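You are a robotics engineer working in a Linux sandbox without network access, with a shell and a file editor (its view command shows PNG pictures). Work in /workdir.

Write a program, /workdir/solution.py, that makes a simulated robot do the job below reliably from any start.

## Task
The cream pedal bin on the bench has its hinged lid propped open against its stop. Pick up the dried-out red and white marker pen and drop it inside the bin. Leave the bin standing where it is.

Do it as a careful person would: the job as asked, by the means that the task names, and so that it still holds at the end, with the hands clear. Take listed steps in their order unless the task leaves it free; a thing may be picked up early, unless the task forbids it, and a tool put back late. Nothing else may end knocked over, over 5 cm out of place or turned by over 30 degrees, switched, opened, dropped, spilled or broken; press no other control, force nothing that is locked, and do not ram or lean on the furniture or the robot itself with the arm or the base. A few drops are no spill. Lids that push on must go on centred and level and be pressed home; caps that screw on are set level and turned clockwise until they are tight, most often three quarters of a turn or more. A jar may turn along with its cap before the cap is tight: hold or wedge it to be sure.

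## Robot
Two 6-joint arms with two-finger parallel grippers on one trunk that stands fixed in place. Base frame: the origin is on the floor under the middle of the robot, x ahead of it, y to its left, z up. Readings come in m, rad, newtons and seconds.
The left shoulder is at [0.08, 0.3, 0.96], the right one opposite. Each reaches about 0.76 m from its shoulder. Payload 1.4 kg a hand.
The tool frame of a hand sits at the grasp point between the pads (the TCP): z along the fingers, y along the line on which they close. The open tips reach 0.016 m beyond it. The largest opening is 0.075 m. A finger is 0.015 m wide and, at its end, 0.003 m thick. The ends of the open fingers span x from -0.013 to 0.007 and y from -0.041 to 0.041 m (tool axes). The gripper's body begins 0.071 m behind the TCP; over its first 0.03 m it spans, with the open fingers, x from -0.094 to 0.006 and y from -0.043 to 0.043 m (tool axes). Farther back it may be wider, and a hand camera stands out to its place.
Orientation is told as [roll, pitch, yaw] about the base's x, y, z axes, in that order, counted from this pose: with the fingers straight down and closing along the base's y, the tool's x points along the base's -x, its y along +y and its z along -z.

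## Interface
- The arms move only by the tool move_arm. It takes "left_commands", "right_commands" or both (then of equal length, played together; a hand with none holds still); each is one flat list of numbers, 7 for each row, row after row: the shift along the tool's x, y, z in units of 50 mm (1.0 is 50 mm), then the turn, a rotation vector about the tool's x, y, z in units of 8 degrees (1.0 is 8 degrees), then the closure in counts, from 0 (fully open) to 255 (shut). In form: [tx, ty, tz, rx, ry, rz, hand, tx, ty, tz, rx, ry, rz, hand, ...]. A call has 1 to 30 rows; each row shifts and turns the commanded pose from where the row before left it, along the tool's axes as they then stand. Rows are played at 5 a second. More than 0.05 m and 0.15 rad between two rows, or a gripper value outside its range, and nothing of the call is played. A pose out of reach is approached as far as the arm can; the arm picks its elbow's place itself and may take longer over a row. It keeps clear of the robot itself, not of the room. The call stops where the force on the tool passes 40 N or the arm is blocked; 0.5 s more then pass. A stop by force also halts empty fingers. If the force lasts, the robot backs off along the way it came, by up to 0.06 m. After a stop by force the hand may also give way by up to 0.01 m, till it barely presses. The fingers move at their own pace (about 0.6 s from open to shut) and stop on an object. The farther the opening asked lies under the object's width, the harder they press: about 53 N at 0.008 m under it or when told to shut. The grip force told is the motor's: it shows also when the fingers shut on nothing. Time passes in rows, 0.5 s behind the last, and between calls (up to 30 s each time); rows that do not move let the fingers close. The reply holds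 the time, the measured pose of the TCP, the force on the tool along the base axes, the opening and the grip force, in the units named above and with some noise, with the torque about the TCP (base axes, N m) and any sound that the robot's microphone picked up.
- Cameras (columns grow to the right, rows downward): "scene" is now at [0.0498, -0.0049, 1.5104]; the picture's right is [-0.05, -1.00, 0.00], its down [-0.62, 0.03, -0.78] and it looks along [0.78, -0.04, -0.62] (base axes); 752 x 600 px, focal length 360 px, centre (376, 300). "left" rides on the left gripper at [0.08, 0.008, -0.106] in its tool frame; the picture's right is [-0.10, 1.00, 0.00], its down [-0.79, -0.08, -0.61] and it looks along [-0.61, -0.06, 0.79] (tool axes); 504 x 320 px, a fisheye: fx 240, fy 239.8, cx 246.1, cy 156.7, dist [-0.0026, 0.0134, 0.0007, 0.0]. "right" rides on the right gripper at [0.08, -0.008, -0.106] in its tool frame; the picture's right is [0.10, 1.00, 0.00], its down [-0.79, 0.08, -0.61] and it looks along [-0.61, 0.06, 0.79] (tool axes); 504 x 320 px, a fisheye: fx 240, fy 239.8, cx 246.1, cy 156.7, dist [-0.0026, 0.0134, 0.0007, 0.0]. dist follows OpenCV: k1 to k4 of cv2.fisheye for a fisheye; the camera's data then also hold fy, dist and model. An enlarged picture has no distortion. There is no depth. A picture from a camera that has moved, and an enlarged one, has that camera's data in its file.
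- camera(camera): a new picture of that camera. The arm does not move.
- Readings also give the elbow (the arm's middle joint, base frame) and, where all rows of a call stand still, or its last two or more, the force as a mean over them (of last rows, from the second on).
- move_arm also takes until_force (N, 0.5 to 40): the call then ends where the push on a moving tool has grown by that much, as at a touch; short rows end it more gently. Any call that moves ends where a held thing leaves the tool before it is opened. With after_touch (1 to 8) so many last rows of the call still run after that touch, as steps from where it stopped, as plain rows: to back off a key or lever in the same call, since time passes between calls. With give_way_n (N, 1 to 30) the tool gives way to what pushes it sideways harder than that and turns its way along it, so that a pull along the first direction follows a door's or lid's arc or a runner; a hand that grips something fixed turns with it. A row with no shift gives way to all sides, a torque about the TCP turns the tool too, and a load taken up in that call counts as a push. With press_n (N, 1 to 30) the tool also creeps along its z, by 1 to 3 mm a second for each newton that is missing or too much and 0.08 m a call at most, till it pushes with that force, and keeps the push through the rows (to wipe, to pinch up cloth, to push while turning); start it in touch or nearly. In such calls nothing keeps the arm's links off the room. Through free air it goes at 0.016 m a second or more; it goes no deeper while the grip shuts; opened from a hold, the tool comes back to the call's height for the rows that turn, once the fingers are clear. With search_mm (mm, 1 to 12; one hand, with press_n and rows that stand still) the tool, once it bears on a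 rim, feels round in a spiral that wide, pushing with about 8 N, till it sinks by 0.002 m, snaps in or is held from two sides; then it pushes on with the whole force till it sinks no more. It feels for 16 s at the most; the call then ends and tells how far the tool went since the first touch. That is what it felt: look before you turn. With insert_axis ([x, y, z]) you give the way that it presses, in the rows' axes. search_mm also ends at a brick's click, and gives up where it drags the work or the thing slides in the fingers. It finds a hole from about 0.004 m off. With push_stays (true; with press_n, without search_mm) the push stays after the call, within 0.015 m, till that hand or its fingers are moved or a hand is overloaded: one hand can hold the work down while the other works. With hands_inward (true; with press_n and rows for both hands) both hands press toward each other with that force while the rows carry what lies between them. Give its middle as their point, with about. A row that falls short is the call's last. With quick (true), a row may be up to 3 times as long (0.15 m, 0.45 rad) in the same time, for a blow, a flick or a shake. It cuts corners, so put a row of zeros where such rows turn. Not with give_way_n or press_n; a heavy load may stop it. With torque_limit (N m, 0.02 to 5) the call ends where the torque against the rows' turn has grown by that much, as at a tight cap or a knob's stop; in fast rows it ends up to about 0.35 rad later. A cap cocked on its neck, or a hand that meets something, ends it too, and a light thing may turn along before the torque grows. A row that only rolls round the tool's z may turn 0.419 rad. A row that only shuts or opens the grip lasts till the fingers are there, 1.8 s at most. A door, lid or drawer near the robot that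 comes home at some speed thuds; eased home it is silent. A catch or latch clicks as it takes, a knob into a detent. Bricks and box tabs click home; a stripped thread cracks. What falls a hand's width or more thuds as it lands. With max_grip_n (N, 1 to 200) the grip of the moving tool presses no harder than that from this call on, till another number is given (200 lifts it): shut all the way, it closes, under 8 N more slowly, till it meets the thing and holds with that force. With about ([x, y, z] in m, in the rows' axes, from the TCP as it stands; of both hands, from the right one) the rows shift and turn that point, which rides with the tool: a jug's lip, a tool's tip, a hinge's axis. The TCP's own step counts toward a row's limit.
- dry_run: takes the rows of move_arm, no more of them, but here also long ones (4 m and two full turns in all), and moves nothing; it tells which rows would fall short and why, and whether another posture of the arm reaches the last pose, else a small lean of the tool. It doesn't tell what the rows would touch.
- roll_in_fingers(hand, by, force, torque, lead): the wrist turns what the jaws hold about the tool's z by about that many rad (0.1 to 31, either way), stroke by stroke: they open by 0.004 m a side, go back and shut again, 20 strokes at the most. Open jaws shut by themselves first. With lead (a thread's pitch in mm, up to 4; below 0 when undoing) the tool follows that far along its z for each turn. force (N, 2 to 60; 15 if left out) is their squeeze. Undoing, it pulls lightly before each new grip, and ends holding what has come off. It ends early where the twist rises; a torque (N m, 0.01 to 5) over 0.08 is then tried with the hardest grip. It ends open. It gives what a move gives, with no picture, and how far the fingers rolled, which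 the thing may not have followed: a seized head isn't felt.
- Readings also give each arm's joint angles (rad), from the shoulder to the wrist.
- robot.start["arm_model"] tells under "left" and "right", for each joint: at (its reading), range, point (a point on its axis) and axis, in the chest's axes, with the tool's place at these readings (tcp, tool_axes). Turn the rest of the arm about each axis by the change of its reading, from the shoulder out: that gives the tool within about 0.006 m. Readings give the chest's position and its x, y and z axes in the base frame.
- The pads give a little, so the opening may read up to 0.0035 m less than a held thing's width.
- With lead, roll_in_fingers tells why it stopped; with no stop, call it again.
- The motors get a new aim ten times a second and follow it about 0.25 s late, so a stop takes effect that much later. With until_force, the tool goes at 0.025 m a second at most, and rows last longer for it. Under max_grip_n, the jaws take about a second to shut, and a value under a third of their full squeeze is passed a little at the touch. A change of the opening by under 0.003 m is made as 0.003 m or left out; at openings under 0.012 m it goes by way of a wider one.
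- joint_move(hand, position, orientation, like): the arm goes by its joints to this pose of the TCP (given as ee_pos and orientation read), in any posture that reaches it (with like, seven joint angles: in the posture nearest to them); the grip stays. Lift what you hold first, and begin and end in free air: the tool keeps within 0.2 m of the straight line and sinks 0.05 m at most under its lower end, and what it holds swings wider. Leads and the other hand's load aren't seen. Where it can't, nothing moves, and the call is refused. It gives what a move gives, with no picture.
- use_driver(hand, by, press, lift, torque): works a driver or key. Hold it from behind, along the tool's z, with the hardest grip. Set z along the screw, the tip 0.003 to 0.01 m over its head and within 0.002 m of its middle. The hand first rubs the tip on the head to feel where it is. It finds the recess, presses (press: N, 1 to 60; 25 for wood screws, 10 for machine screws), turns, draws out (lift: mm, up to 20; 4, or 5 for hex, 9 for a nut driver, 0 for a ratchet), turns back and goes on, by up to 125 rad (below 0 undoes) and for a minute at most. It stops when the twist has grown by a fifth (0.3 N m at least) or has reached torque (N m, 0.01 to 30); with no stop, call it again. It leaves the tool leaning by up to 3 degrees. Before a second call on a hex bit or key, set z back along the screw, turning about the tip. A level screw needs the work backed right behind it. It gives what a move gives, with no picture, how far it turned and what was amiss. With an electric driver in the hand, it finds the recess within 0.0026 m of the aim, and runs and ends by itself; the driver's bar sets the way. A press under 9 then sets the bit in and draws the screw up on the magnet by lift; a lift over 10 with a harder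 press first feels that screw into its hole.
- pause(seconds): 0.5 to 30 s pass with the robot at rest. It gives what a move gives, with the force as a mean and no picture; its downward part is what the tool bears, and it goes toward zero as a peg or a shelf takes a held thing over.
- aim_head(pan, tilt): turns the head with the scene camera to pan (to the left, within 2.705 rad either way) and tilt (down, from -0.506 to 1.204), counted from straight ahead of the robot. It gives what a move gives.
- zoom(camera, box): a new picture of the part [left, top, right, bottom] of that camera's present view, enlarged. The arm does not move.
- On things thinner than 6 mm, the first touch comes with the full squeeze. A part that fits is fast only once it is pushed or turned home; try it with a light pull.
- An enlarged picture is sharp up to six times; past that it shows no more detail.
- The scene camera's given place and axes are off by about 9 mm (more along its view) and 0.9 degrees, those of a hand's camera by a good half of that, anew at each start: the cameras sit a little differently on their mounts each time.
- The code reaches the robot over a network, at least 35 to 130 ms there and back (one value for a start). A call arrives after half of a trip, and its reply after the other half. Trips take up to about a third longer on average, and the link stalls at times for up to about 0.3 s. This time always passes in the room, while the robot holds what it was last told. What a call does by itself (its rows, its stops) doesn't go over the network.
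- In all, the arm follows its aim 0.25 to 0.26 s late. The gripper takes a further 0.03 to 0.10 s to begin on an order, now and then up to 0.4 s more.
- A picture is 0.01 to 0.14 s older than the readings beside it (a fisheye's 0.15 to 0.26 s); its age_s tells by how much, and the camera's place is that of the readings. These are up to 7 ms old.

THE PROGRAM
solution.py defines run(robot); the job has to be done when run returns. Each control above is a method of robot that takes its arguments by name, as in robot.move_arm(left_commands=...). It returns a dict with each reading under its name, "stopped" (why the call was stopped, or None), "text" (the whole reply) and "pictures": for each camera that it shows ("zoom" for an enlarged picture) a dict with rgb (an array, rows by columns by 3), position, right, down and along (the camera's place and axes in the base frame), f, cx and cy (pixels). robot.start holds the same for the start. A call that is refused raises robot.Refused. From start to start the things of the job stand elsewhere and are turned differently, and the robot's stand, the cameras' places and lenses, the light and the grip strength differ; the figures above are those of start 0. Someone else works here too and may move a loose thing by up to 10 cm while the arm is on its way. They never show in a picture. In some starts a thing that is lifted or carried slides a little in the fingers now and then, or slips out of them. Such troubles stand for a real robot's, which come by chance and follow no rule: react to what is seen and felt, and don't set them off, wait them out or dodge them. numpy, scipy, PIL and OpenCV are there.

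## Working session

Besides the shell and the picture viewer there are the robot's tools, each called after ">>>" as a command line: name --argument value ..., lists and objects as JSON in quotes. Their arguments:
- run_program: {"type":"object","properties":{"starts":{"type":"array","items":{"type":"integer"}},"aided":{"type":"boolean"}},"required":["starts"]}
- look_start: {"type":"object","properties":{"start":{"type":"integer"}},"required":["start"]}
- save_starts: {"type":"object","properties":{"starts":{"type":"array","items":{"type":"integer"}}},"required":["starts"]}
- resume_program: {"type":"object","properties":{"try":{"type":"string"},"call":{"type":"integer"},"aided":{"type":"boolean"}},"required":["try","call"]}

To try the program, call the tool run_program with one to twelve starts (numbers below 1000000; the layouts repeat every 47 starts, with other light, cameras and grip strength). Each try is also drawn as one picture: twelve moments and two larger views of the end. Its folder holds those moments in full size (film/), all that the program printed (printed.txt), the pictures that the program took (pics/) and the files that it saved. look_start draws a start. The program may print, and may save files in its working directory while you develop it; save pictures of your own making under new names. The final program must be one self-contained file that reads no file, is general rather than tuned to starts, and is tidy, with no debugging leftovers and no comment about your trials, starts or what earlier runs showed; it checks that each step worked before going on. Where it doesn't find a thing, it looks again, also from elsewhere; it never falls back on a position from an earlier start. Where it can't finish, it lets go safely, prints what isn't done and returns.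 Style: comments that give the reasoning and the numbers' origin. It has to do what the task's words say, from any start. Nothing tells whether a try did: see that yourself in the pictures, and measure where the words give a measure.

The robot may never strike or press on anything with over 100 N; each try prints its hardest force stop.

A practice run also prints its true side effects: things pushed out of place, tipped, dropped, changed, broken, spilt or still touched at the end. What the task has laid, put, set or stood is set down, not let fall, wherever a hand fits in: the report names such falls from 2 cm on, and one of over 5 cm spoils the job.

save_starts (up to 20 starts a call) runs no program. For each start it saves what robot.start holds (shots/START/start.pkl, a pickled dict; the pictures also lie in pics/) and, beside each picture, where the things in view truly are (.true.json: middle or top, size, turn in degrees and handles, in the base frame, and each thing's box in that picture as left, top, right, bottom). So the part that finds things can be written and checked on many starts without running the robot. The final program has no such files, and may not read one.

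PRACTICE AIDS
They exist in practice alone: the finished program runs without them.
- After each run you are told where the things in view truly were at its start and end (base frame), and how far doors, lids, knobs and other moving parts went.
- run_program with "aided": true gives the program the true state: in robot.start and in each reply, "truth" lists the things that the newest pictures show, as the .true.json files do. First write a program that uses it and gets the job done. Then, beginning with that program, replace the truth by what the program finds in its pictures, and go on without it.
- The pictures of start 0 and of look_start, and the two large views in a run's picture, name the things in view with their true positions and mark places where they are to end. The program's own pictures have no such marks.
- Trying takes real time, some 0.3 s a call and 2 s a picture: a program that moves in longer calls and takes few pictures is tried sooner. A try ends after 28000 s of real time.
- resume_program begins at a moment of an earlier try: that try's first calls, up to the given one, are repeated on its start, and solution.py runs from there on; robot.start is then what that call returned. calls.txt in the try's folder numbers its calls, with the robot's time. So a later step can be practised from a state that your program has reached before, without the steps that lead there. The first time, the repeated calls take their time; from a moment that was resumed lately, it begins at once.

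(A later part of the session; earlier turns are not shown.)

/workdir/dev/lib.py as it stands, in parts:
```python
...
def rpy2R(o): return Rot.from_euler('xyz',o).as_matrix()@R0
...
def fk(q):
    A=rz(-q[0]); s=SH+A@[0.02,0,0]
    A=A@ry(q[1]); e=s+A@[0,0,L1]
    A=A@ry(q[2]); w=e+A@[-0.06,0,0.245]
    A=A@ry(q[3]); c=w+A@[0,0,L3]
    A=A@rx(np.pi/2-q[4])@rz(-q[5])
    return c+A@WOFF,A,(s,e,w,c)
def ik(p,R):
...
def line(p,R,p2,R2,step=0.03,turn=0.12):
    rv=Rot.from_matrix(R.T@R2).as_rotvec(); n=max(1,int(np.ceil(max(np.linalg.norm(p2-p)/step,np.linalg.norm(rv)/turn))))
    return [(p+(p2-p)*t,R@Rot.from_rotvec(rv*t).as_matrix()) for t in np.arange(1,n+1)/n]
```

>>> run_program --starts '[31]' --aided true

```text
start 31: the program ran to its end; ended at 28 s after 22 calls; force stops 0; side effects: none; picture: runs/004_start31/film.png
truly, at the start (base frame, m): marker pen middle [0.644, 0.1, 0.869], turned 70.0 degrees; pedal bin middle [0.671, -0.175, 1.032], turned -90.0 degrees; pedal middle [0.521, -0.175, 0.899], turned to -0.0 degrees (shut 0.0, open 6.0); rubber stamp middle [0.631, 0.245, 0.899], turned -90.0 degrees; cash drawer middle [0.667, 0.07, 0.749], slid to 0.0 (shut 0.0, open 0.27); left bench cupboard door middle [0.549, -0.391, 0.486], turned to 0.0 degrees (shut 0.0, open 108.0); butter cracker box middle [0.828, 0.307, 0.966], turned 84.0 degrees
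truly, at the end (base frame, m): marker pen middle [0.644, 0.1, 0.869], turned 70.0 degrees; pedal bin middle [0.671, -0.175, 1.032], turned -90.0 degrees; pedal middle [0.521, -0.175, 0.899], turned to -0.0 degrees (shut 0.0, open 6.0); pedal bin lid middle [0.819, -0.175, 1.334], turned to 94.0 degrees (shut 0.0, open 94.0); left bench cupboard door middle [0.549, -0.391, 0.486], turned to 0.0 degrees (shut 0.0, open 108.0); flap middle [0.824, 0.105, 0.994], turned to -0.0 degrees (shut 0.0, open 170.0)
truly, parts that move: pedal turns from 0 (shut) to 6 (open) degrees: -0 at the start, -0 to -0 on the way, -0 at the end; cash drawer slides from 0 (shut) to 270 (open) mm: 0 at the start, 0 to 0 on the way, 0 at the end; left bench cupboard door turns from 0 (shut) to 108 (open) degrees: 0 at the start, 0 to 0 on the way, 0 at the end; flap turns from 0 (shut) to 170 (open) degrees: -0 at the start, -0 to -0 on the way, -0 at the end; flap turns from 0 (shut) to 170 (open) degrees: -0 at the start, -0 to -0 on the way, -0 at the end; flap turns from 0 (shut) to 170 (open) degrees: -0 at the start, -0 to -0 on the way, -0 at the end; pedal bin lid turns from 0 (shut) to 94 (open) degrees: 94 at the start, 94 to 94 on the way, 94 at the end; flap turns from 0 (shut) to 170 (open) degrees: -0 at the start, -0 to -0 on the way, -0 at the end
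.     -0.0339  1.5339  0.8562  1.5708 -0.    ] True
up t 2.4 pos [0.4487 0.2996 1.0932] err [-0.0013 -0.0004 -0.0068] [-0.0013  1.2833  0.1146] F [2.2, -1.3, 1.3] w 0.075 None [] ["left joints allow a turn about the tool's z of: [2.094, -2.094]"]
still t 3.6 pos [0.4487 0.3001 1.0933] err [-0.0013  0.0001 -0.0067] [-0.0832  1.2832  0.0345] F [0.4, 0.1, -0.8] w 0.075 None [] ["left joints allow a turn about the tool's z of: [2.094, -2.094]"]
[ 0.4442 -0.007   1.7385 -0.1608  1.565  -0.    ] True
horizontal t 6.0 pos [0.5182 0.0821 1.2033] err [-0.0018  0.0021  0.0033] [-0.2196 -0.1653  0.1146] F [-2.7, 2.5, -0.9] w 0.075 None [] ["left joints allow a turn about the tool's z of: [1.92, -1.92]"]
still t 8.6 pos [0.5184 0.0817 1.2036] err [-0.0016  0.0017  0.0036] [-0.1639 -0.3532 -0.0106] F [0.5, 0.9, 1.1] w 0.0 None [] ["left joints allow a turn about the tool's z of: [1.92, -1.92]"]
still t 10.8 pos [0.5185 0.0818 1.2035] err [-0.0015  0.0018  0.0035] [-0.1681 -0.3512 -0.0106] F [-0.4, 0.6, 0.5] w 0.0371 None [] ["left joints allow a turn about the tool's z of: [1.92, -1.92]"]
still t 12.9 pos [0.5185 0.0818 1.2034] err [-0.0015  0.0018  0.0034] [-0.1694 -0.3506 -0.0573] F [0.4, 0.8, -0.2] w 0.075 None [] ["left joints allow a turn about the tool's z of: [1.92, -1.92]"]
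[ 0.5717  0.004   1.9022 -0.3355  1.6925 -1.5708] True
roll+ t 16.0 pos [0.5191 0.0818 1.2044] err [-0.0009  0.0018  0.0044] [-0.3362 -0.1684 -0.1257] F [1.9, 0.1, 1.9] w 0.075 None [] ["left joints allow a turn about the tool's z of: [0.349, -3.491]"]
still t 18.6 pos [0.5191 0.0816 1.2048] err [-0.0009  0.0016  0.0048] [-0.2315 -0.3465 -0.1261] F [-0.4, 0.8, 0.0] w 0.0 None [] ["left joints allow a turn about the tool's z of: [0.349, -3.491]"]
[ 0.317   0.0059  1.9003 -0.3354  1.4378  1.5708] True
roll- t 24.1 pos [0.5188 0.0798 1.2035] err [-0.0012 -0.0002  0.0035] [ 0.1295 -0.3927  0.3547] F [0.7, 0.0, 2.5] w 0.075 None [] ["left joints allow a turn about the tool's z of: [3.491, -0.349]"]
[ 0.5545  0.3001  1.2939 -0.1636  1.4663  1.5855] True
near t 26.0 pos [ 0.5173 -0.0519  1.3016] err [-0.0009  0.0037  0.0016] [-0.0946 -0.4032  0.183 ] F [-8.2, 3.7, -6.8] w 0.075 None [] ["left joints allow a turn about the tool's z of: [3.491, -0.349]"]
[0.5731 0.7876 0.571  0.0721 1.4848 1.5829] True
far t 27.6 pos [ 0.5876 -0.1075  1.2964] err [-0.0017  0.0033  0.0064] [-0.2564 -0.4231 -0.1032] F [-4.3, 3.4, -3.1] w 0.075 None [] ["left joints allow a turn about the tool's z of: [0.349, -0.349]"]
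```

View /workdir/runs/004_start31/film.png

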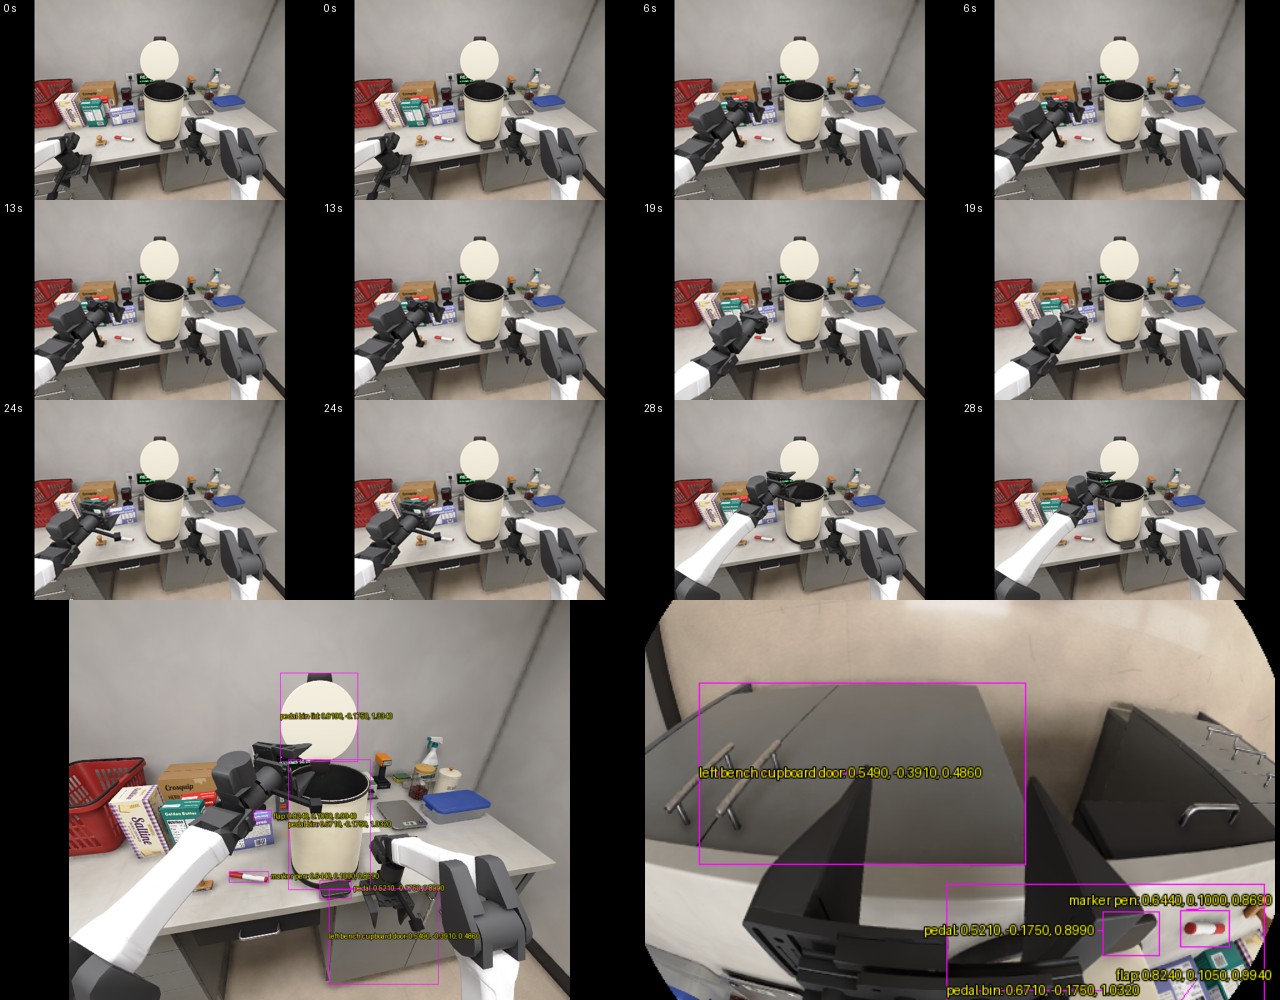

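```bash
cd /workdir; ls runs/004_start31 runs/004_start31/pics; cat runs/004_start31/calls.txt; python3 -c "
import pickle,cv2,numpy as np
log=pickle.load(open('runs/004_start31/log.pkl','rb'))
z=[(t,r['pictures']['zoom']) for t,r in log if 'zoom' in r.get('pictures',{})]
print([(t,p['rgb'].shape,p['f'],p['cx'],p['cy']) for t,p in z])
ims=[cv2.resize(p['rgb'][:,:,::-1],(752,600)) for t,p in z]
g=lambda a:(255*(a/255.)**0.6).astype('uint8')
cv2.imwrite('dev/z1.png',g(np.vstack([np.hstack(ims[0:2]),np.hstack(ims[2:4])])))
c=[r['pictures']['left']['rgb'][:,:,::-1] for t,r in log if t=='cam']
cv2.imwrite('dev/z2.png',np.vstack([np.hstack(c[0:2]),np.hstack(c[2:4])]))
cv2.imwrite('dev/z3.png',g(np.hstack(ims[5:7])))
"
```

```text
runs/004_start31:
calls.txt
film
film.png
log.pkl
pics
printed.txt
solution.py

runs/004_start31/pics:
000_left.json
000_left.png
000_right.json
000_right.png
000_scene.json
000_scene.png
005_zoom.json
005_zoom.png
007_zoom.json
007_zoom.png
008_left.json
008_left.png
010_left.json
010_left.png
013_left.json
013_left.png
015_zoom.json
015_zoom.png
018_zoom.json
018_zoom.png
021_zoom.json
021_zoom.png
023_zoom.json
023_zoom.png
025_zoom.json
025_zoom.png
026_left.json
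026_left.png
1 2.4 s move_arm
2 3.6 s move_arm
3 6.0 s move_arm
4 6.1 s zoom
5 8.6 s move_arm
6 8.7 s zoom
7 8.8 s camera
8 10.8 s move_arm
9 10.9 s camera
10 12.9 s move_arm
11 13.0 s camera
12 16.0 s move_arm
13 16.1 s zoom
14 18.6 s move_arm
15 18.7 s zoom
16 24.1 s move_arm
17 24.2 s zoom
18 26.0 s move_arm
19 26.1 s zoom
20 27.6 s move_arm
21 27.7 s zoom
22 27.8 s camera
[('h0', (600, 752, 3), 878.8, 766.0, 125.0), ('h0c', (600, 752, 3), 878.8, 763.5, 125.0), ('h90', (600, 752, 3), 878.8, 766.0, 127.5), ('h90c', (600, 752, 3), 878.8, 763.5, 130.0), ('h-90', (600, 752, 3), 878.8, 758.5, 127.5), ('n', (600, 752, 3), 878.8, 556.0, 292.5), ('f', (600, 752, 3), 878.8, 461.0, 355.0)]
```

View /workdir/dev/z1.png

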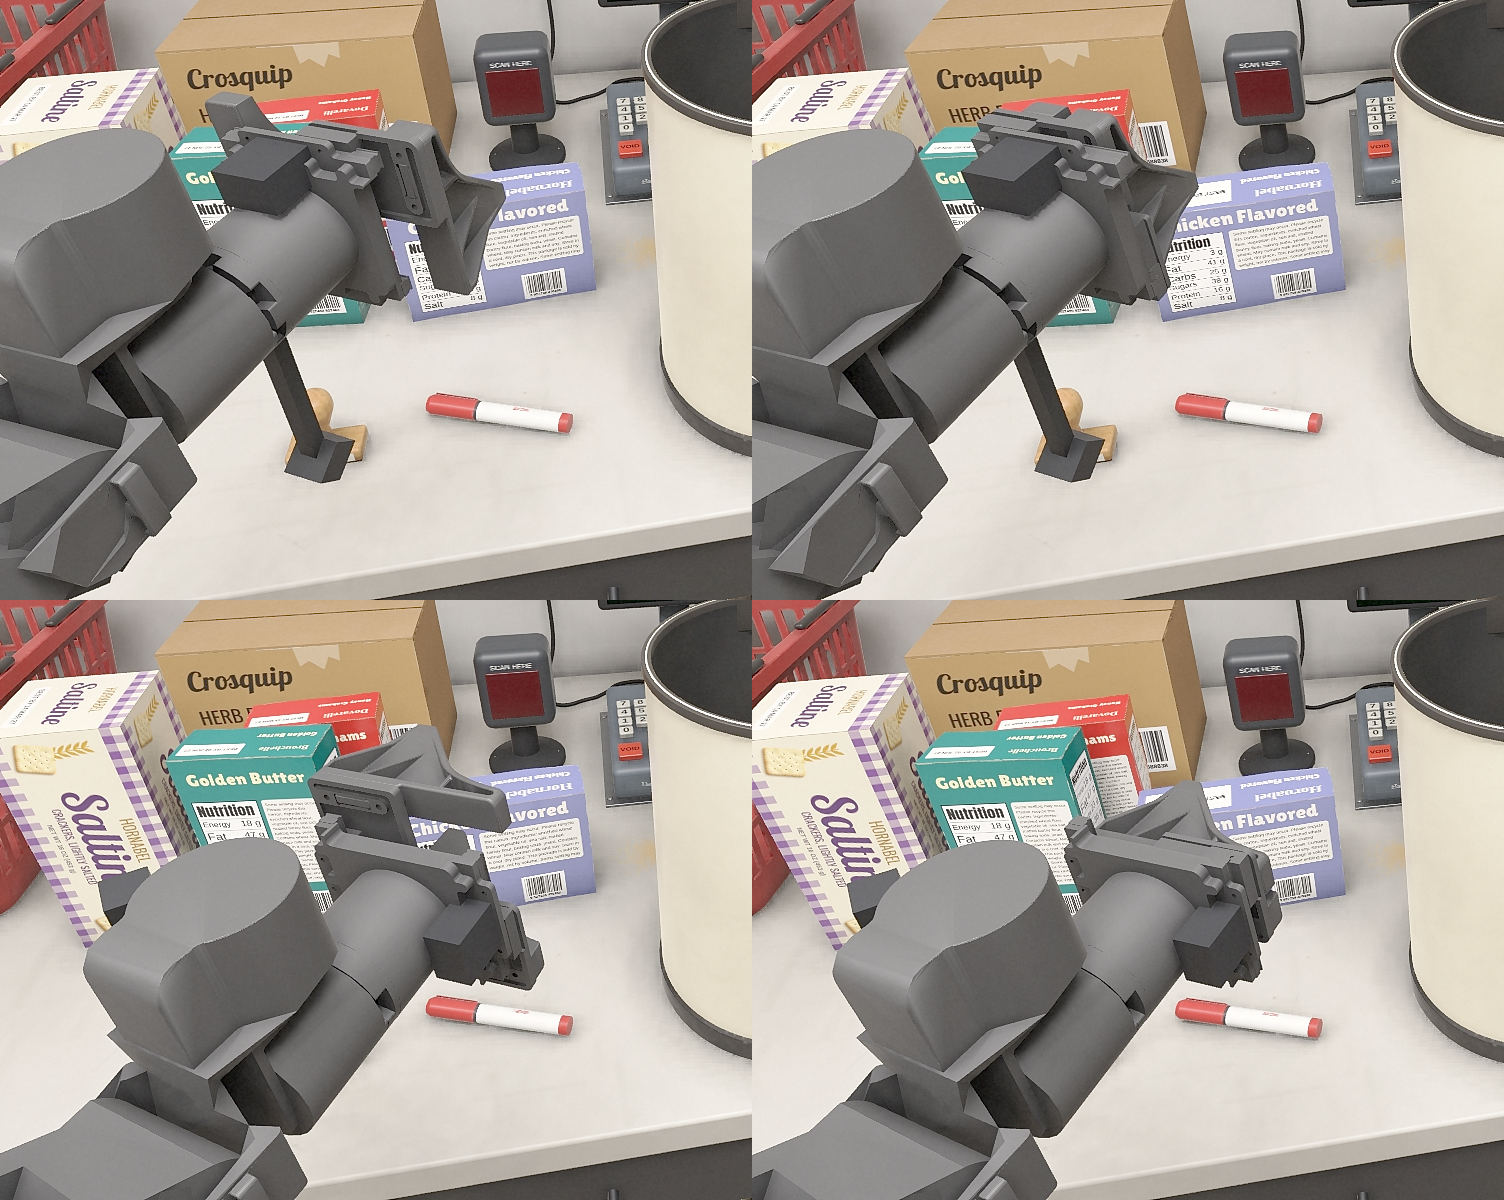

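View /workdir/dev/z2.png

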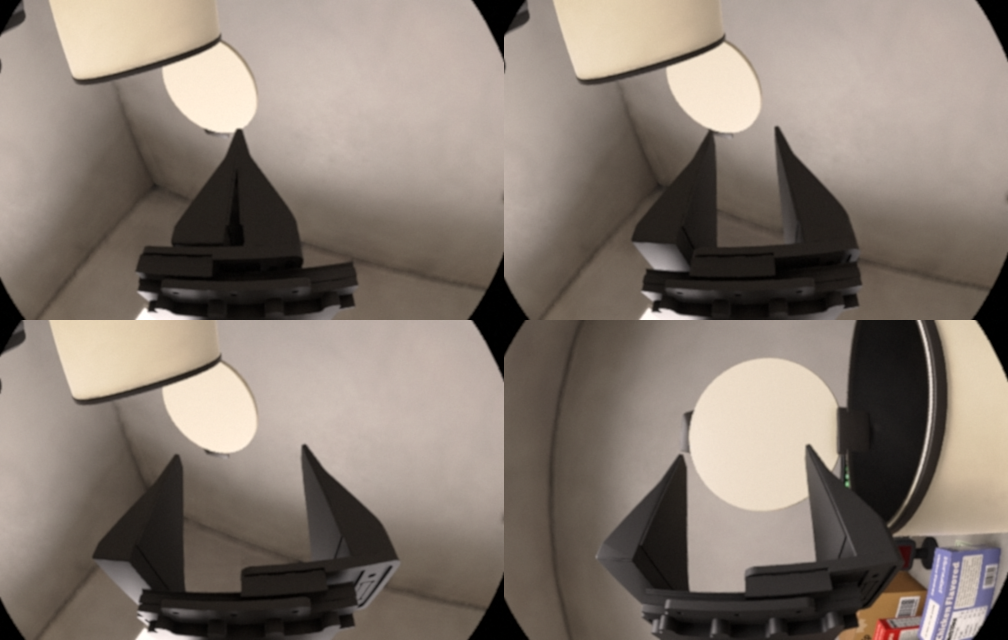

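View /workdir/dev/z3.png

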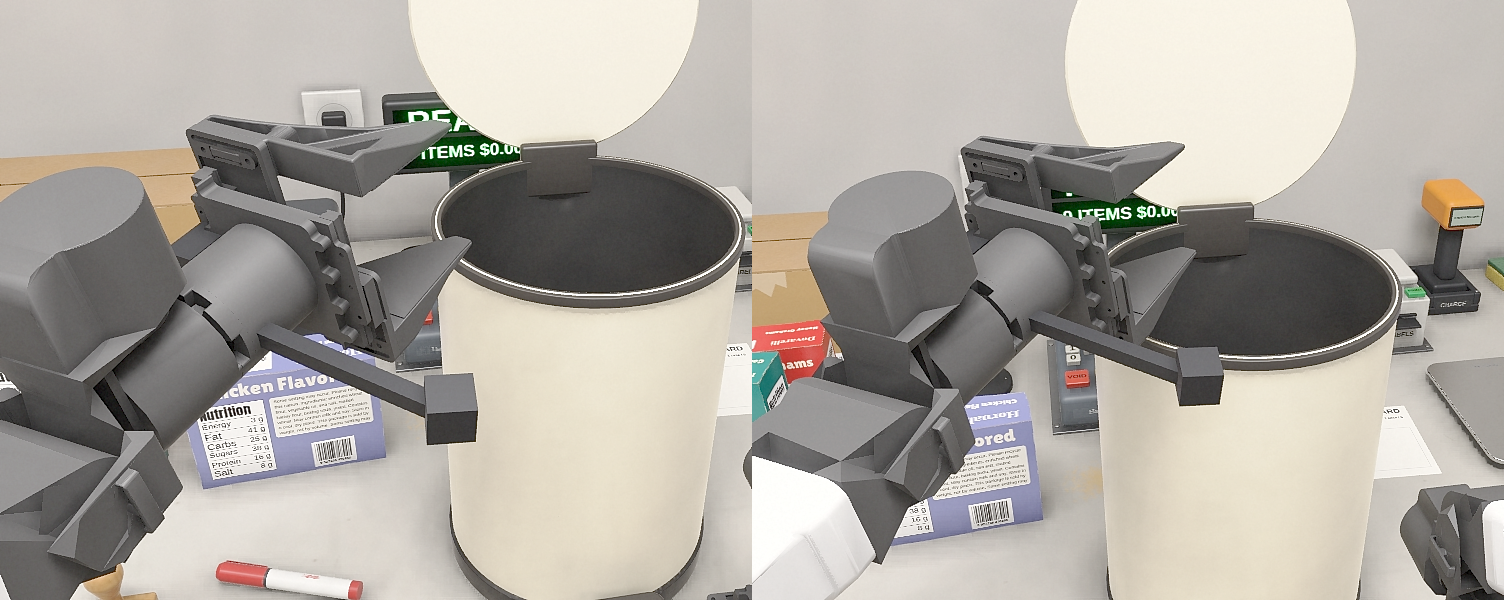

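```bash
cd /workdir; cat > dev/t2.py <<'E'
import sys; sys.path.insert(0,'dev')
from lib import *
import cv2
np.set_printoptions(precision=4,suppress=True)
log=pickle.load(open('runs/004_start31/log.pkl','rb'))
def ray(c,u,v):
    x=(u-c['cx'])/c['f']; y=(v-c['cy'])/c.get('fy',c['f'])
    if c.get('model')=='fisheye':
        td=np.hypot(x,y); t=td; k=c['dist']
        for _ in range(8): t=td/(1+k[0]*t**2+k[1]*t**4+k[2]*t**6)
        d=np.array([x/td*np.sin(t),y/td*np.sin(t),np.cos(t)])
    else: d=np.array([x,y,1]); d/=np.linalg.norm(d)
    return np.array([c['right'],c['down'],c['along']]).T@d
def proj(c,P):
    d=(P-c['position'])@np.array([c['right'],c['down'],c['along']]).T
    return d[:,:2]/d[:,2:]*c['f']+[c['cx'],c['cy']]
last=None; cams=[]; zs=[]
for t,r in log:
    if 'left_ee_pos' in r: last=r
    if t=='cam': cams.append((r['pictures']['left'],np.array(last['left_ee_pos']),rpy2R(last['left_orientation'])))
    if 'zoom' in r.get('pictures',{}): zs.append((t,r['pictures']['zoom'],np.array(last['left_ee_pos']),rpy2R(last['left_orientation']),last['left_grip_width']))
c,p,R=cams[0]; o=R.T@(c['position']-p); print(o,R.T@np.array([c['right'],c['down'],c['along']]).T)
def tri(pix,shifts):
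    A=np.zeros((3,3));b=np.zeros(3)
    for (u,v),s in zip(pix,shifts):
        d=R.T@ray(c,u,v); M=np.eye(3)-np.outer(d,d); A+=M; b+=M@(o-np.array([0,s,0]))
    return np.linalg.solve(A,b)
print('left corner',tri([(172,240),(129,239),(93,237)],[0,-0.0186,-0.0375]))
print('right corner',tri([(299,228),(343,219),(384,210)],[0,0.0186,0.0375]), tri([(303,255),(354,248),(399,240)],[0,0.0186,0.0375]))
print('left tip',tri([(238,129),(206,131),(177,135)],[0,-0.0186,-0.0375]))
print('right tip',tri([(240,129),(273,126),(304,124)],[0,0.0186,0.0375]))
# overlay boxes
def box(x,y,z): 
    P=np.array([[a,b,c] for a in x for b in y for c in z]); E=[(i,j) for i in range(8) for j in range(i) if bin(i^j).count('1')==1]; return P,E
ims=[]
for t,c,p,R,w in zs:
    im=(255*(c['rgb'][:,:,::-1]/255.)**0.6).astype('uint8').copy()
    h=w/2
    for B,col in [(box((-0.013,0.007),(h,h+0.003),(0,0.016)),(0,0,255)),(box((-0.013,0.007),(-h,-h-0.003),(0,0.016)),(0,0,255)),(box((-0.094,0.006),(-0.043,0.043),(-0.071,-0.085)),(0,255,0)),(box((-0.085,0.01),(-h-0.03,h+0.03),(-0.071,-0.055)),(255,0,0)),(box((0.07,0.095),(-0.005,0.02),(-0.125,-0.1)),(0,255,255))]:
        uv=proj(c,B[0]@R.T+p).astype(int)
        for i,j in B[1]: cv2.line(im,tuple(uv[i]),tuple(uv[j]),col,1)
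    q=ik(p,R); pts=np.array(list(fk(q)[2])); 
    for u in proj(c,pts[2:]).astype(int): cv2.circle(im,tuple(u),4,(255,0,255),-1)
    ims.append(im)
cv2.imwrite('dev/z4.png',np.vstack([np.hstack([ims[0],ims[2]]),np.hstack([ims[4],ims[5]])]))
E
python3 dev/t2.py
```

```text
[ 0.0798  0.0077 -0.1057] [[-0.0969 -0.7871 -0.6091]
 [ 0.9953 -0.0775 -0.0583]
 [-0.0014 -0.612   0.7909]]
left corner [ 0.0091 -0.0262 -0.0604]
right corner [ 0.0037  0.0203 -0.052 ] [ 0.0061  0.0197 -0.067 ]
left tip [ 0.0085 -0.0039  0.0141]
right tip [ 0.0091 -0.0025  0.0127]
```

View /workdir/dev/z4.png

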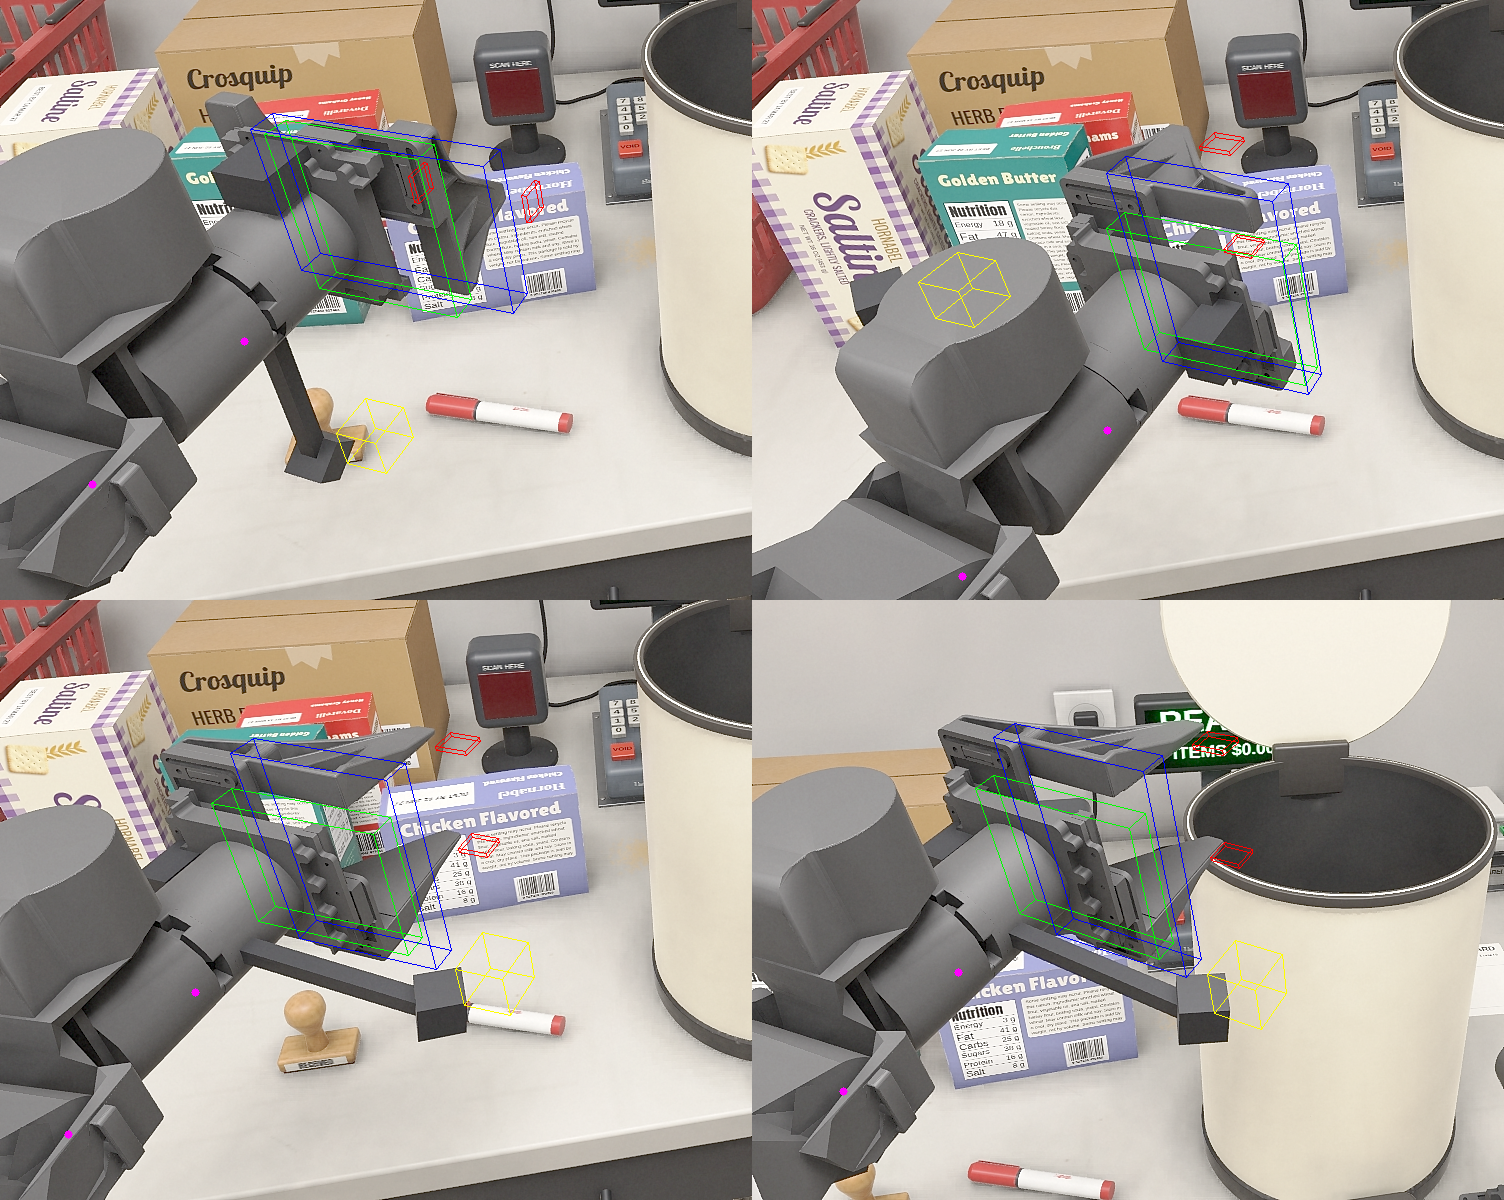

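```bash
cd /workdir; cat > dev/t3.py <<'E'
import sys; sys.path.insert(0,'dev')
from lib import *
from scipy.optimize import minimize, differential_evolution
np.set_printoptions(precision=3,suppress=True)
def seg(a,b,r,n): return np.c_[np.linspace(a,b,n),np.full(n,r)]
def hand(w):
    h=w/2; S=[]
    for s in (1,-1):
        for a,b in [((0.006,h,0.015),(0.006,h+0.022,-0.06)),((-0.012,h,0.015),(-0.085,h+0.022,-0.06)),((0.006,h+0.022,-0.065),(-0.085,h+0.022,-0.065)),((0.006,h,0.015),(0.006,h,-0.06))]:
            S.append(seg(np.array(a)*[1,s,1],np.array(b)*[1,s,1],0.003,10))
        S.append(seg((0.0,0.037*s,-0.08),(-0.088,0.037*s,-0.08),0.009,8))
    for x in (0,-0.088): S.append(seg((x,-0.037,-0.08),(x,0.037,-0.08),0.009,8))
    S.append(seg((-0.044,0,-0.11),(-0.044,0,-0.18),0.031,6))
    S.append(seg((-0.02,0,-0.14),(0.089,0.009,-0.118),0.008,8)); S.append([[0.089,0.009,-0.118,0.021]])
    return np.vstack(S)
def bin_clear(P,c):
    r=np.hypot(*(P[:,:2]-c).T); dr=np.maximum(np.abs(r-0.12)-0.005,0); dz=np.maximum(P[:,2]-1.205,0)
    d=np.hypot(dr,dz); d=np.where((r<0.125)&(P[:,2]<1.205),P[:,2]-1.205,d)
    return (d-P[:,3]).min()
for D in (0.65,0.70,0.745,0.775,0.80):
  for roll,d in ((0,0.0),(30,0.0),(45,0.0),(45,0.035),(60,0.0),(60,0.035),(90,0.035)):
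    c=np.array([0.06+D,0.3]); H=hand(0.045)
    def ev(x):
        q=np.r_[x,np.radians(roll)]; p,R,_=fk(q); P=H.copy(); P[:,:3]=P[:,:3]@R.T+p
        m=p+np.outer([d-0.0675,d,d+0.0675],R[:,0]); rr=np.hypot(*(m[:,:2]-c).T)
        return 0.115-0.009-rr.max(),bin_clear(P,c),p,R,rr,m
    def f(x):
        a,b,p,*_=ev(x); return -a+10*max(0,0.02-b)+10*max(0,1.22-p[2])
    res=differential_evolution(f,[(-0.4,0.4),(0.3,1.4),(0.35,1.6),(-1.2,1.2),(0.8,2.3)],seed=0,maxiter=60,popsize=12,tol=1e-4)
    a,b,p,R,rr,m=ev(res.x); print(D,roll,d,'margin %.3f clear %.3f'%(a,b),'z %.3f'%p[2],'pitch up %.0f'%np.degrees(np.arcsin(R[2,2])),rr,res.x,'low %.3f'%m[2,2])
E
time python3 dev/t3.py
```

```text
0.65 0 0.0 margin 0.080 clear 0.020 z 1.345 pitch up 22 [0.025 0.    0.026] [-0.006  0.8    0.366  0.017  1.546] low 1.283
0.65 30 0.0 margin 0.072 clear 0.020 z 1.334 pitch up 25 [0.034 0.001 0.034] [-0.135  0.865  0.374 -0.147  1.151] low 1.276
0.65 45 0.0 margin 0.060 clear 0.031 z 1.340 pitch up 33 [0.046 0.    0.046] [-0.148  0.915  0.422 -0.413  1.153] low 1.290
0.65 45 0.035 margin 0.063 clear 0.022 z 1.342 pitch up 34 [0.043 0.004 0.043] [-0.206  0.915  0.419 -0.466  1.027] low 1.262
0.65 60 0.0 margin 0.050 clear 0.021 z 1.356 pitch up 26 [0.056 0.012 0.056] [-0.142  0.842  0.392 -0.152  1.231] low 1.317
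0.65 60 0.035 margin 0.050 clear 0.020 z 1.356 pitch up 27 [0.056 0.011 0.056] [-0.192  0.831  0.421 -0.184  1.202] low 1.296
0.65 90 0.035 margin 0.047 clear 0.023 z 1.370 pitch up 32 [0.059 0.003 0.059] [ 0.083  0.965  0.449 -0.638  2.3  ] low 1.419
0.7 0 0.0 margin 0.059 clear 0.020 z 1.233 pitch up -1 [0.044 0.046 0.047] [0.067 0.778 0.472 0.344 1.809] low 1.165
0.7 30 0.0 margin 0.050 clear 0.020 z 1.258 pitch up 1 [0.056 0.045 0.056] [-0.021  0.777  0.432  0.34   1.597] low 1.199
0.7 45 0.0 margin 0.043 clear 0.020 z 1.268 pitch up 3 [0.063 0.04  0.063] [-0.001  0.797  0.406  0.322  1.708] low 1.221
0.7 45 0.035 margin 0.044 clear 0.020 z 1.354 pitch up 29 [0.062 0.022 0.062] [ 0.014  0.89   0.366 -0.212  1.875] low 1.302
0.7 60 0.0 margin 0.039 clear 0.020 z 1.319 pitch up 18 [0.067 0.027 0.067] [0.013 0.871 0.378 0.006 1.79 ] low 1.291
0.7 60 0.035 margin 0.042 clear 0.022 z 1.330 pitch up 20 [0.064 0.015 0.064] [-0.022  0.882  0.362 -0.038  1.84 ] low 1.291
0.7 90 0.035 margin 0.041 clear 0.021 z 1.325 pitch up 24 [0.065 0.008 0.065] [ 0.054  1.007  0.362 -0.319  2.198] low 1.355
0.745 0 0.0 margin 0.038 clear 0.020 z 1.241 pitch up 7 [0.068 0.06  0.052] [0.003 0.903 0.354 0.195 1.574] low 1.174
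0.745 30 0.0 margin 0.034 clear 0.020 z 1.269 pitch up 13 [0.072 0.063 0.072] [-0.003  0.9    0.373  0.075  1.559] low 1.212
0.745 45 0.0 margin 0.030 clear 0.020 z 1.281 pitch up 16 [0.076 0.058 0.076] [-0.013  0.925  0.36   0.01   1.599] low 1.236
0.745 45 0.035 margin 0.031 clear 0.020 z 1.279 pitch up 13 [0.075 0.055 0.075] [-0.018  0.87   0.416  0.063  1.709] low 1.211
0.745 60 0.0 margin 0.026 clear 0.020 z 1.293 pitch up 21 [0.08  0.051 0.08 ] [-0.004  0.96   0.375 -0.127  1.688] low 1.264
0.745 60 0.035 margin 0.027 clear 0.020 z 1.286 pitch up 13 [0.079 0.05  0.079] [0.002 0.876 0.434 0.025 1.861] low 1.242
0.745 90 0.035 margin 0.029 clear 0.020 z 1.300 pitch up 18 [0.077 0.038 0.077] [-0.005  0.992  0.356 -0.12   1.927] low 1.312
0.775 0 0.0 margin 0.016 clear 0.020 z 1.247 pitch up 14 [0.09  0.074 0.057] [-0.013  0.96   0.353  0.014  1.54 ] low 1.182
0.775 30 0.0 margin 0.009 clear 0.020 z 1.276 pitch up 21 [0.097 0.081 0.084] [ 0.001  0.972  0.353 -0.118  1.542] low 1.221
0.775 45 0.0 margin 0.008 clear 0.020 z 1.285 pitch up 23 [0.098 0.084 0.098] [-0.03   0.987  0.353 -0.179  1.468] low 1.240
0.775 45 0.035 margin 0.018 clear 0.020 z 1.288 pitch up 23 [0.088 0.07  0.088] [-0.007  0.977  0.373 -0.187  1.685] low 1.224
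0.775 60 0.0 margin 0.005 clear 0.020 z 1.295 pitch up 25 [0.101 0.08  0.101] [-0.009  1.004  0.358 -0.236  1.621] low 1.266
0.775 60 0.035 margin 0.014 clear 0.020 z 1.294 pitch up 23 [0.092 0.067 0.092] [-0.006  0.995  0.358 -0.197  1.784] low 1.255
0.775 90 0.035 margin 0.012 clear 0.020 z 1.295 pitch up 20 [0.094 0.066 0.094] [ 0.002  1.007  0.366 -0.166  1.91 ] low 1.307
0.8 0 0.0 margin -0.005 clear 0.020 z 1.247 pitch up 19 [0.111 0.089 0.067] [-0.001  0.997  0.371 -0.126  1.585] low 1.183
0.8 30 0.0 margin -0.010 clear 0.020 z 1.262 pitch up 17 [0.116 0.108 0.112] [-0.003  0.965  0.351 -0.035  1.477] low 1.205
0.8 45 0.0 margin -0.010 clear 0.020 z 1.276 pitch up 21 [0.116 0.105 0.116] [ 0.002  0.993  0.351 -0.147  1.558] low 1.232
0.8 45 0.035 margin -0.002 clear 0.020 z 1.276 pitch up 21 [0.108 0.094 0.106] [-0.029  0.99   0.36  -0.153  1.579] low 1.209
0.8 60 0.0 margin -0.012 clear 0.020 z 1.281 pitch up 20 [0.118 0.102 0.118] [ 0.003  0.995  0.35  -0.134  1.65 ] low 1.251
0.8 60 0.035 margin -0.004 clear 0.020 z 1.287 pitch up 23 [0.11  0.091 0.11 ] [-0.016  1.007  0.355 -0.198  1.715] low 1.245
0.8 90 0.035 margin -0.005 clear 0.020 z 1.288 pitch up 20 [0.111 0.089 0.111] [-0.006  1.022  0.361 -0.169  1.86 ] low 1.298
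real	0m15.266s
user	0m19.068s
sys	0m0.057s
```

```bash
cd /workdir; cat > dev/vis0.py <<'E'
import sys; sys.path.insert(0,'dev')
import numpy as np, cv2, pickle, json
from scipy.optimize import least_squares
from scipy.spatial.transform import Rotation as Rot
from scipy import ndimage
np.set_printoptions(precision=4,suppress=True,linewidth=160)
def load(i):
    s=pickle.load(open(f'shots/{i}/start.pkl','rb'))
    t={x['name']:x for x in json.load(open(f'shots/{i}/pics/000_scene.true.json'))['things']}
    return s,t
def proj(c,P,d=np.zeros(6)):
    A=Rot.from_rotvec(d[3:]).as_matrix()@np.array([c['right'],c['down'],c['along']]).T
    q=(P-c['position']-d[:3])@A
    return q[...,:2]/q[...,2:]*c['f']+[c['cx'],c['cy']]
def sample(im,uv):
    uv=uv.astype(np.float32); return cv2.remap(im,uv[...,0],uv[...,1],cv2.INTER_LINEAR,borderValue=0)
if __name__=='__main__':
    ims=[]
    for i in (0,1,3,7,9,24,27,31):
        s,t=load(i); c=s['pictures']['scene']; b=np.array(t['pedal bin']['centre'])
        # unroll the cylinder
        a=np.radians(np.linspace(90,270,360))+np.arctan2(b[1],b[0]-0.05); z=np.linspace(1.26,0.82,440)
        P=np.stack([b[0]+0.122*np.cos(a)[None]+0*z[:,None],b[1]+0.122*np.sin(a)[None]+0*z[:,None],z[:,None]+0*a[None]],-1)
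        ims.append(sample(c['rgb'],proj(c,P))[:,:,::-1])
    cv2.imwrite('dev/o.png',np.vstack([np.hstack(ims[:4]),np.hstack(ims[4:])]))
E
python3 dev/vis0.py
```

```text
(no output)
```

View /workdir/dev/o.png

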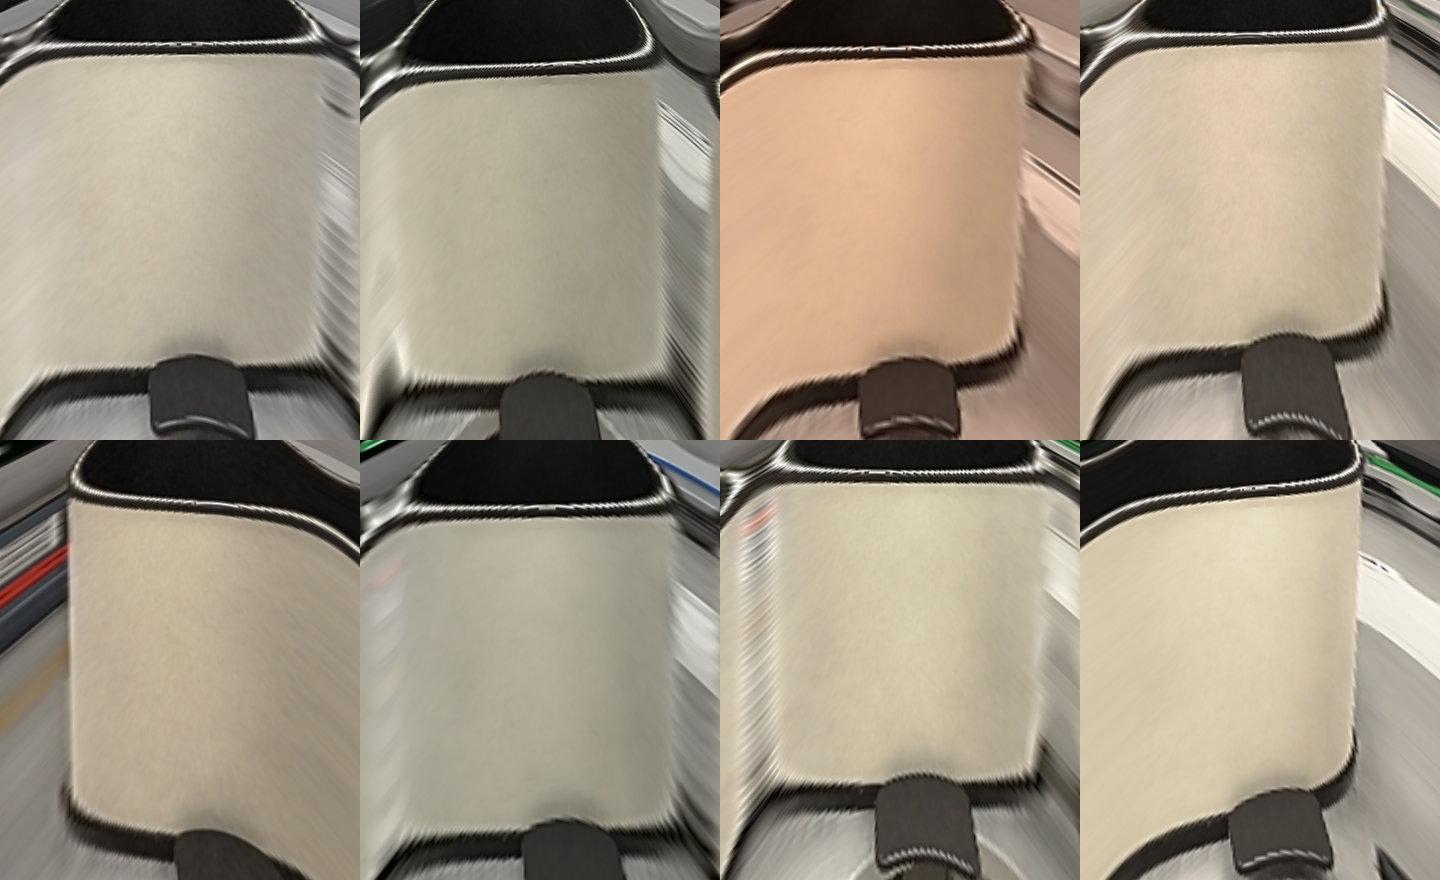

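```bash
cd /workdir; cat > dev/vis1.py <<'E'
from vis0 import *
def coarse(c):
    g=c['rgb'].astype(np.float32).mean(2); step=0.005
    xs=np.arange(0.2,1.1,step); ys=np.arange(-0.8,0.8,step)
    P=np.stack(np.broadcast_arrays(xs[:,None],ys[None],1.205),-1)
    uv=proj(c,P); top=sample(g,uv); ins=sample(np.ones_like(g),uv)>0.99
    ref=np.percentile(g,75)
    dark=((top<0.35*ref)&ins).astype(np.float32); light=((top>0.65*ref)&ins).astype(np.float32)
    k=np.arange(-0.22,0.2201,step); r=np.hypot(k[:,None],k[None])
    disc=(r<0.108).astype(np.float32); wall=((np.hypot(k[:,None]+0.055,k[None])<0.11)&(r>0.15)).astype(np.float32)
    s=cv2.filter2D(dark,-1,disc/disc.sum(),borderType=cv2.BORDER_CONSTANT)*cv2.filter2D(light,-1,wall/wall.sum(),borderType=cv2.BORDER_CONSTANT)
    i,j=np.unravel_index(s.argmax(),s.shape); s2=s.copy(); s2[max(0,i-25):i+25,max(0,j-25):j+25]=0
    return np.array([xs[i],ys[j]]),s.max(),s2.max()
def back(c,uv,z,d):
    A=Rot.from_rotvec(d[3:]).as_matrix()@np.array([c['right'],c['down'],c['along']]).T
    r=np.c_[(uv-[c['cx'],c['cy']])/c['f'],np.ones(len(uv))]@A.T; o=c['position']+d[:3]
    return o+r*((z-o[2])/r[:,2])[:,None]
def edges(c,b,d,rad,z,sign,span):
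    g=c['rgb'].astype(np.float32).mean(2)
    a=np.radians(np.linspace(-72,72,49))+np.arctan2(*(c['position'][:2]-b)[::-1])
    zz=z+sign*np.arange(-span,span,0.001)
    P=np.stack(np.broadcast_arrays(b[0]+rad*np.cos(a)[:,None],b[1]+rad*np.sin(a)[:,None],zz[None]),-1)
    uv=proj(c,P,d); pr=sample(g,uv); out=[]
    for p,u in zip(pr,uv):
        w=np.median(p[:8]); lo=p.min()
        if lo>0.5*w: continue
        k=np.argmax(p<0.62*w)
        if k==0: continue
        t=(p[k-1]-0.62*w)/(p[k-1]-p[k]); out.append(u[k-1]+t*(u[k]-u[k-1]))
    return np.array(out).reshape(-1,2)
def fit(c,b,dims):
    d=np.zeros(6); x=np.r_[b,d]
    for span in (0.045,0.02):
        E=[edges(c,x[:2],x[2:],dims[0],dims[1],1,span),edges(c,x[:2],x[2:],dims[2],dims[3],-1,span)]
        def res(x):
            return np.concatenate([(np.hypot(*(back(c,e,z,x[2:])[:,:2]-x[:2]).T)-r)/0.002 for e,r,z in zip(E,dims[::2],dims[1::2])]+[x[2:5]/0.006,x[5:]/0.01])
        s=least_squares(res,x,loss='cauchy',x_scale=0.01); x=s.x
    return x,E,res(x)
if __name__=='__main__':
    dims=np.array([0.122,1.196,0.121,0.888])
    D=[load(i) for i in range(36)]
    for it in range(2):
        R=[];EE=[]
        for i,(s,t) in enumerate(D):
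            c=s['pictures']['scene']; T=np.array(t['pedal bin']['centre'][:2]); b,sc,s2=coarse(c); x,E,r=fit(c,b,dims)
            if it: print(i,'%.2f %.2f'%(sc,s2),(b-T)*1e3,(x[:2]-T)*1e3,x[2:5]*1e3,np.degrees(x[5:]).round(2),[len(e) for e in E],(np.abs(r[:-6])<1).sum())
            R.append(np.r_[b-T,x[:2]-T]); EE.append((c,T,E,x))
        R=np.array(R)*1e3; print(R.mean(0),R.std(0),np.abs(R).max(0))
        def res(v):
            o=[]
            for k,(c,T,E,x) in enumerate(EE):
                d=v[4+6*k:10+6*k]
                o+=[(np.hypot(*(back(c,e,z,d)[:,:2]-T).T)-r)/0.002 for e,r,z in zip(E,v[0:4:2],v[1:4:2])]+[d[:3]/0.006,d[3:]/0.01]
            return np.concatenate(o)
        if not it:
            v0=np.r_[dims,np.concatenate([np.r_[x[2:4]+T-x[:2],x[4:]] for c,T,E,x in EE])]
            s=least_squares(res,v0,loss='cauchy',x_scale=0.01,max_nfev=25); dims=s.x[:4]; print(dims, s.x[4:].reshape(-1,6).std(0), s.x[4:].reshape(-1,6).mean(0))
E
cd /workdir; time PYTHONPATH=dev python3 dev/vis1.py
```

```text
Traceback (most recent call last):
  File "/workdir/dev/vis1.py", line 1, in <module>
    from vis0 import *
  File "/workdir/dev/vis0.py", line 2, in <module>
    import numpy as np, cv2, pickle, json
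ModuleNotFoundError: No module named 'cv2'

real	0m0.101s
user	0m0.157s
sys	0m0.016s
```

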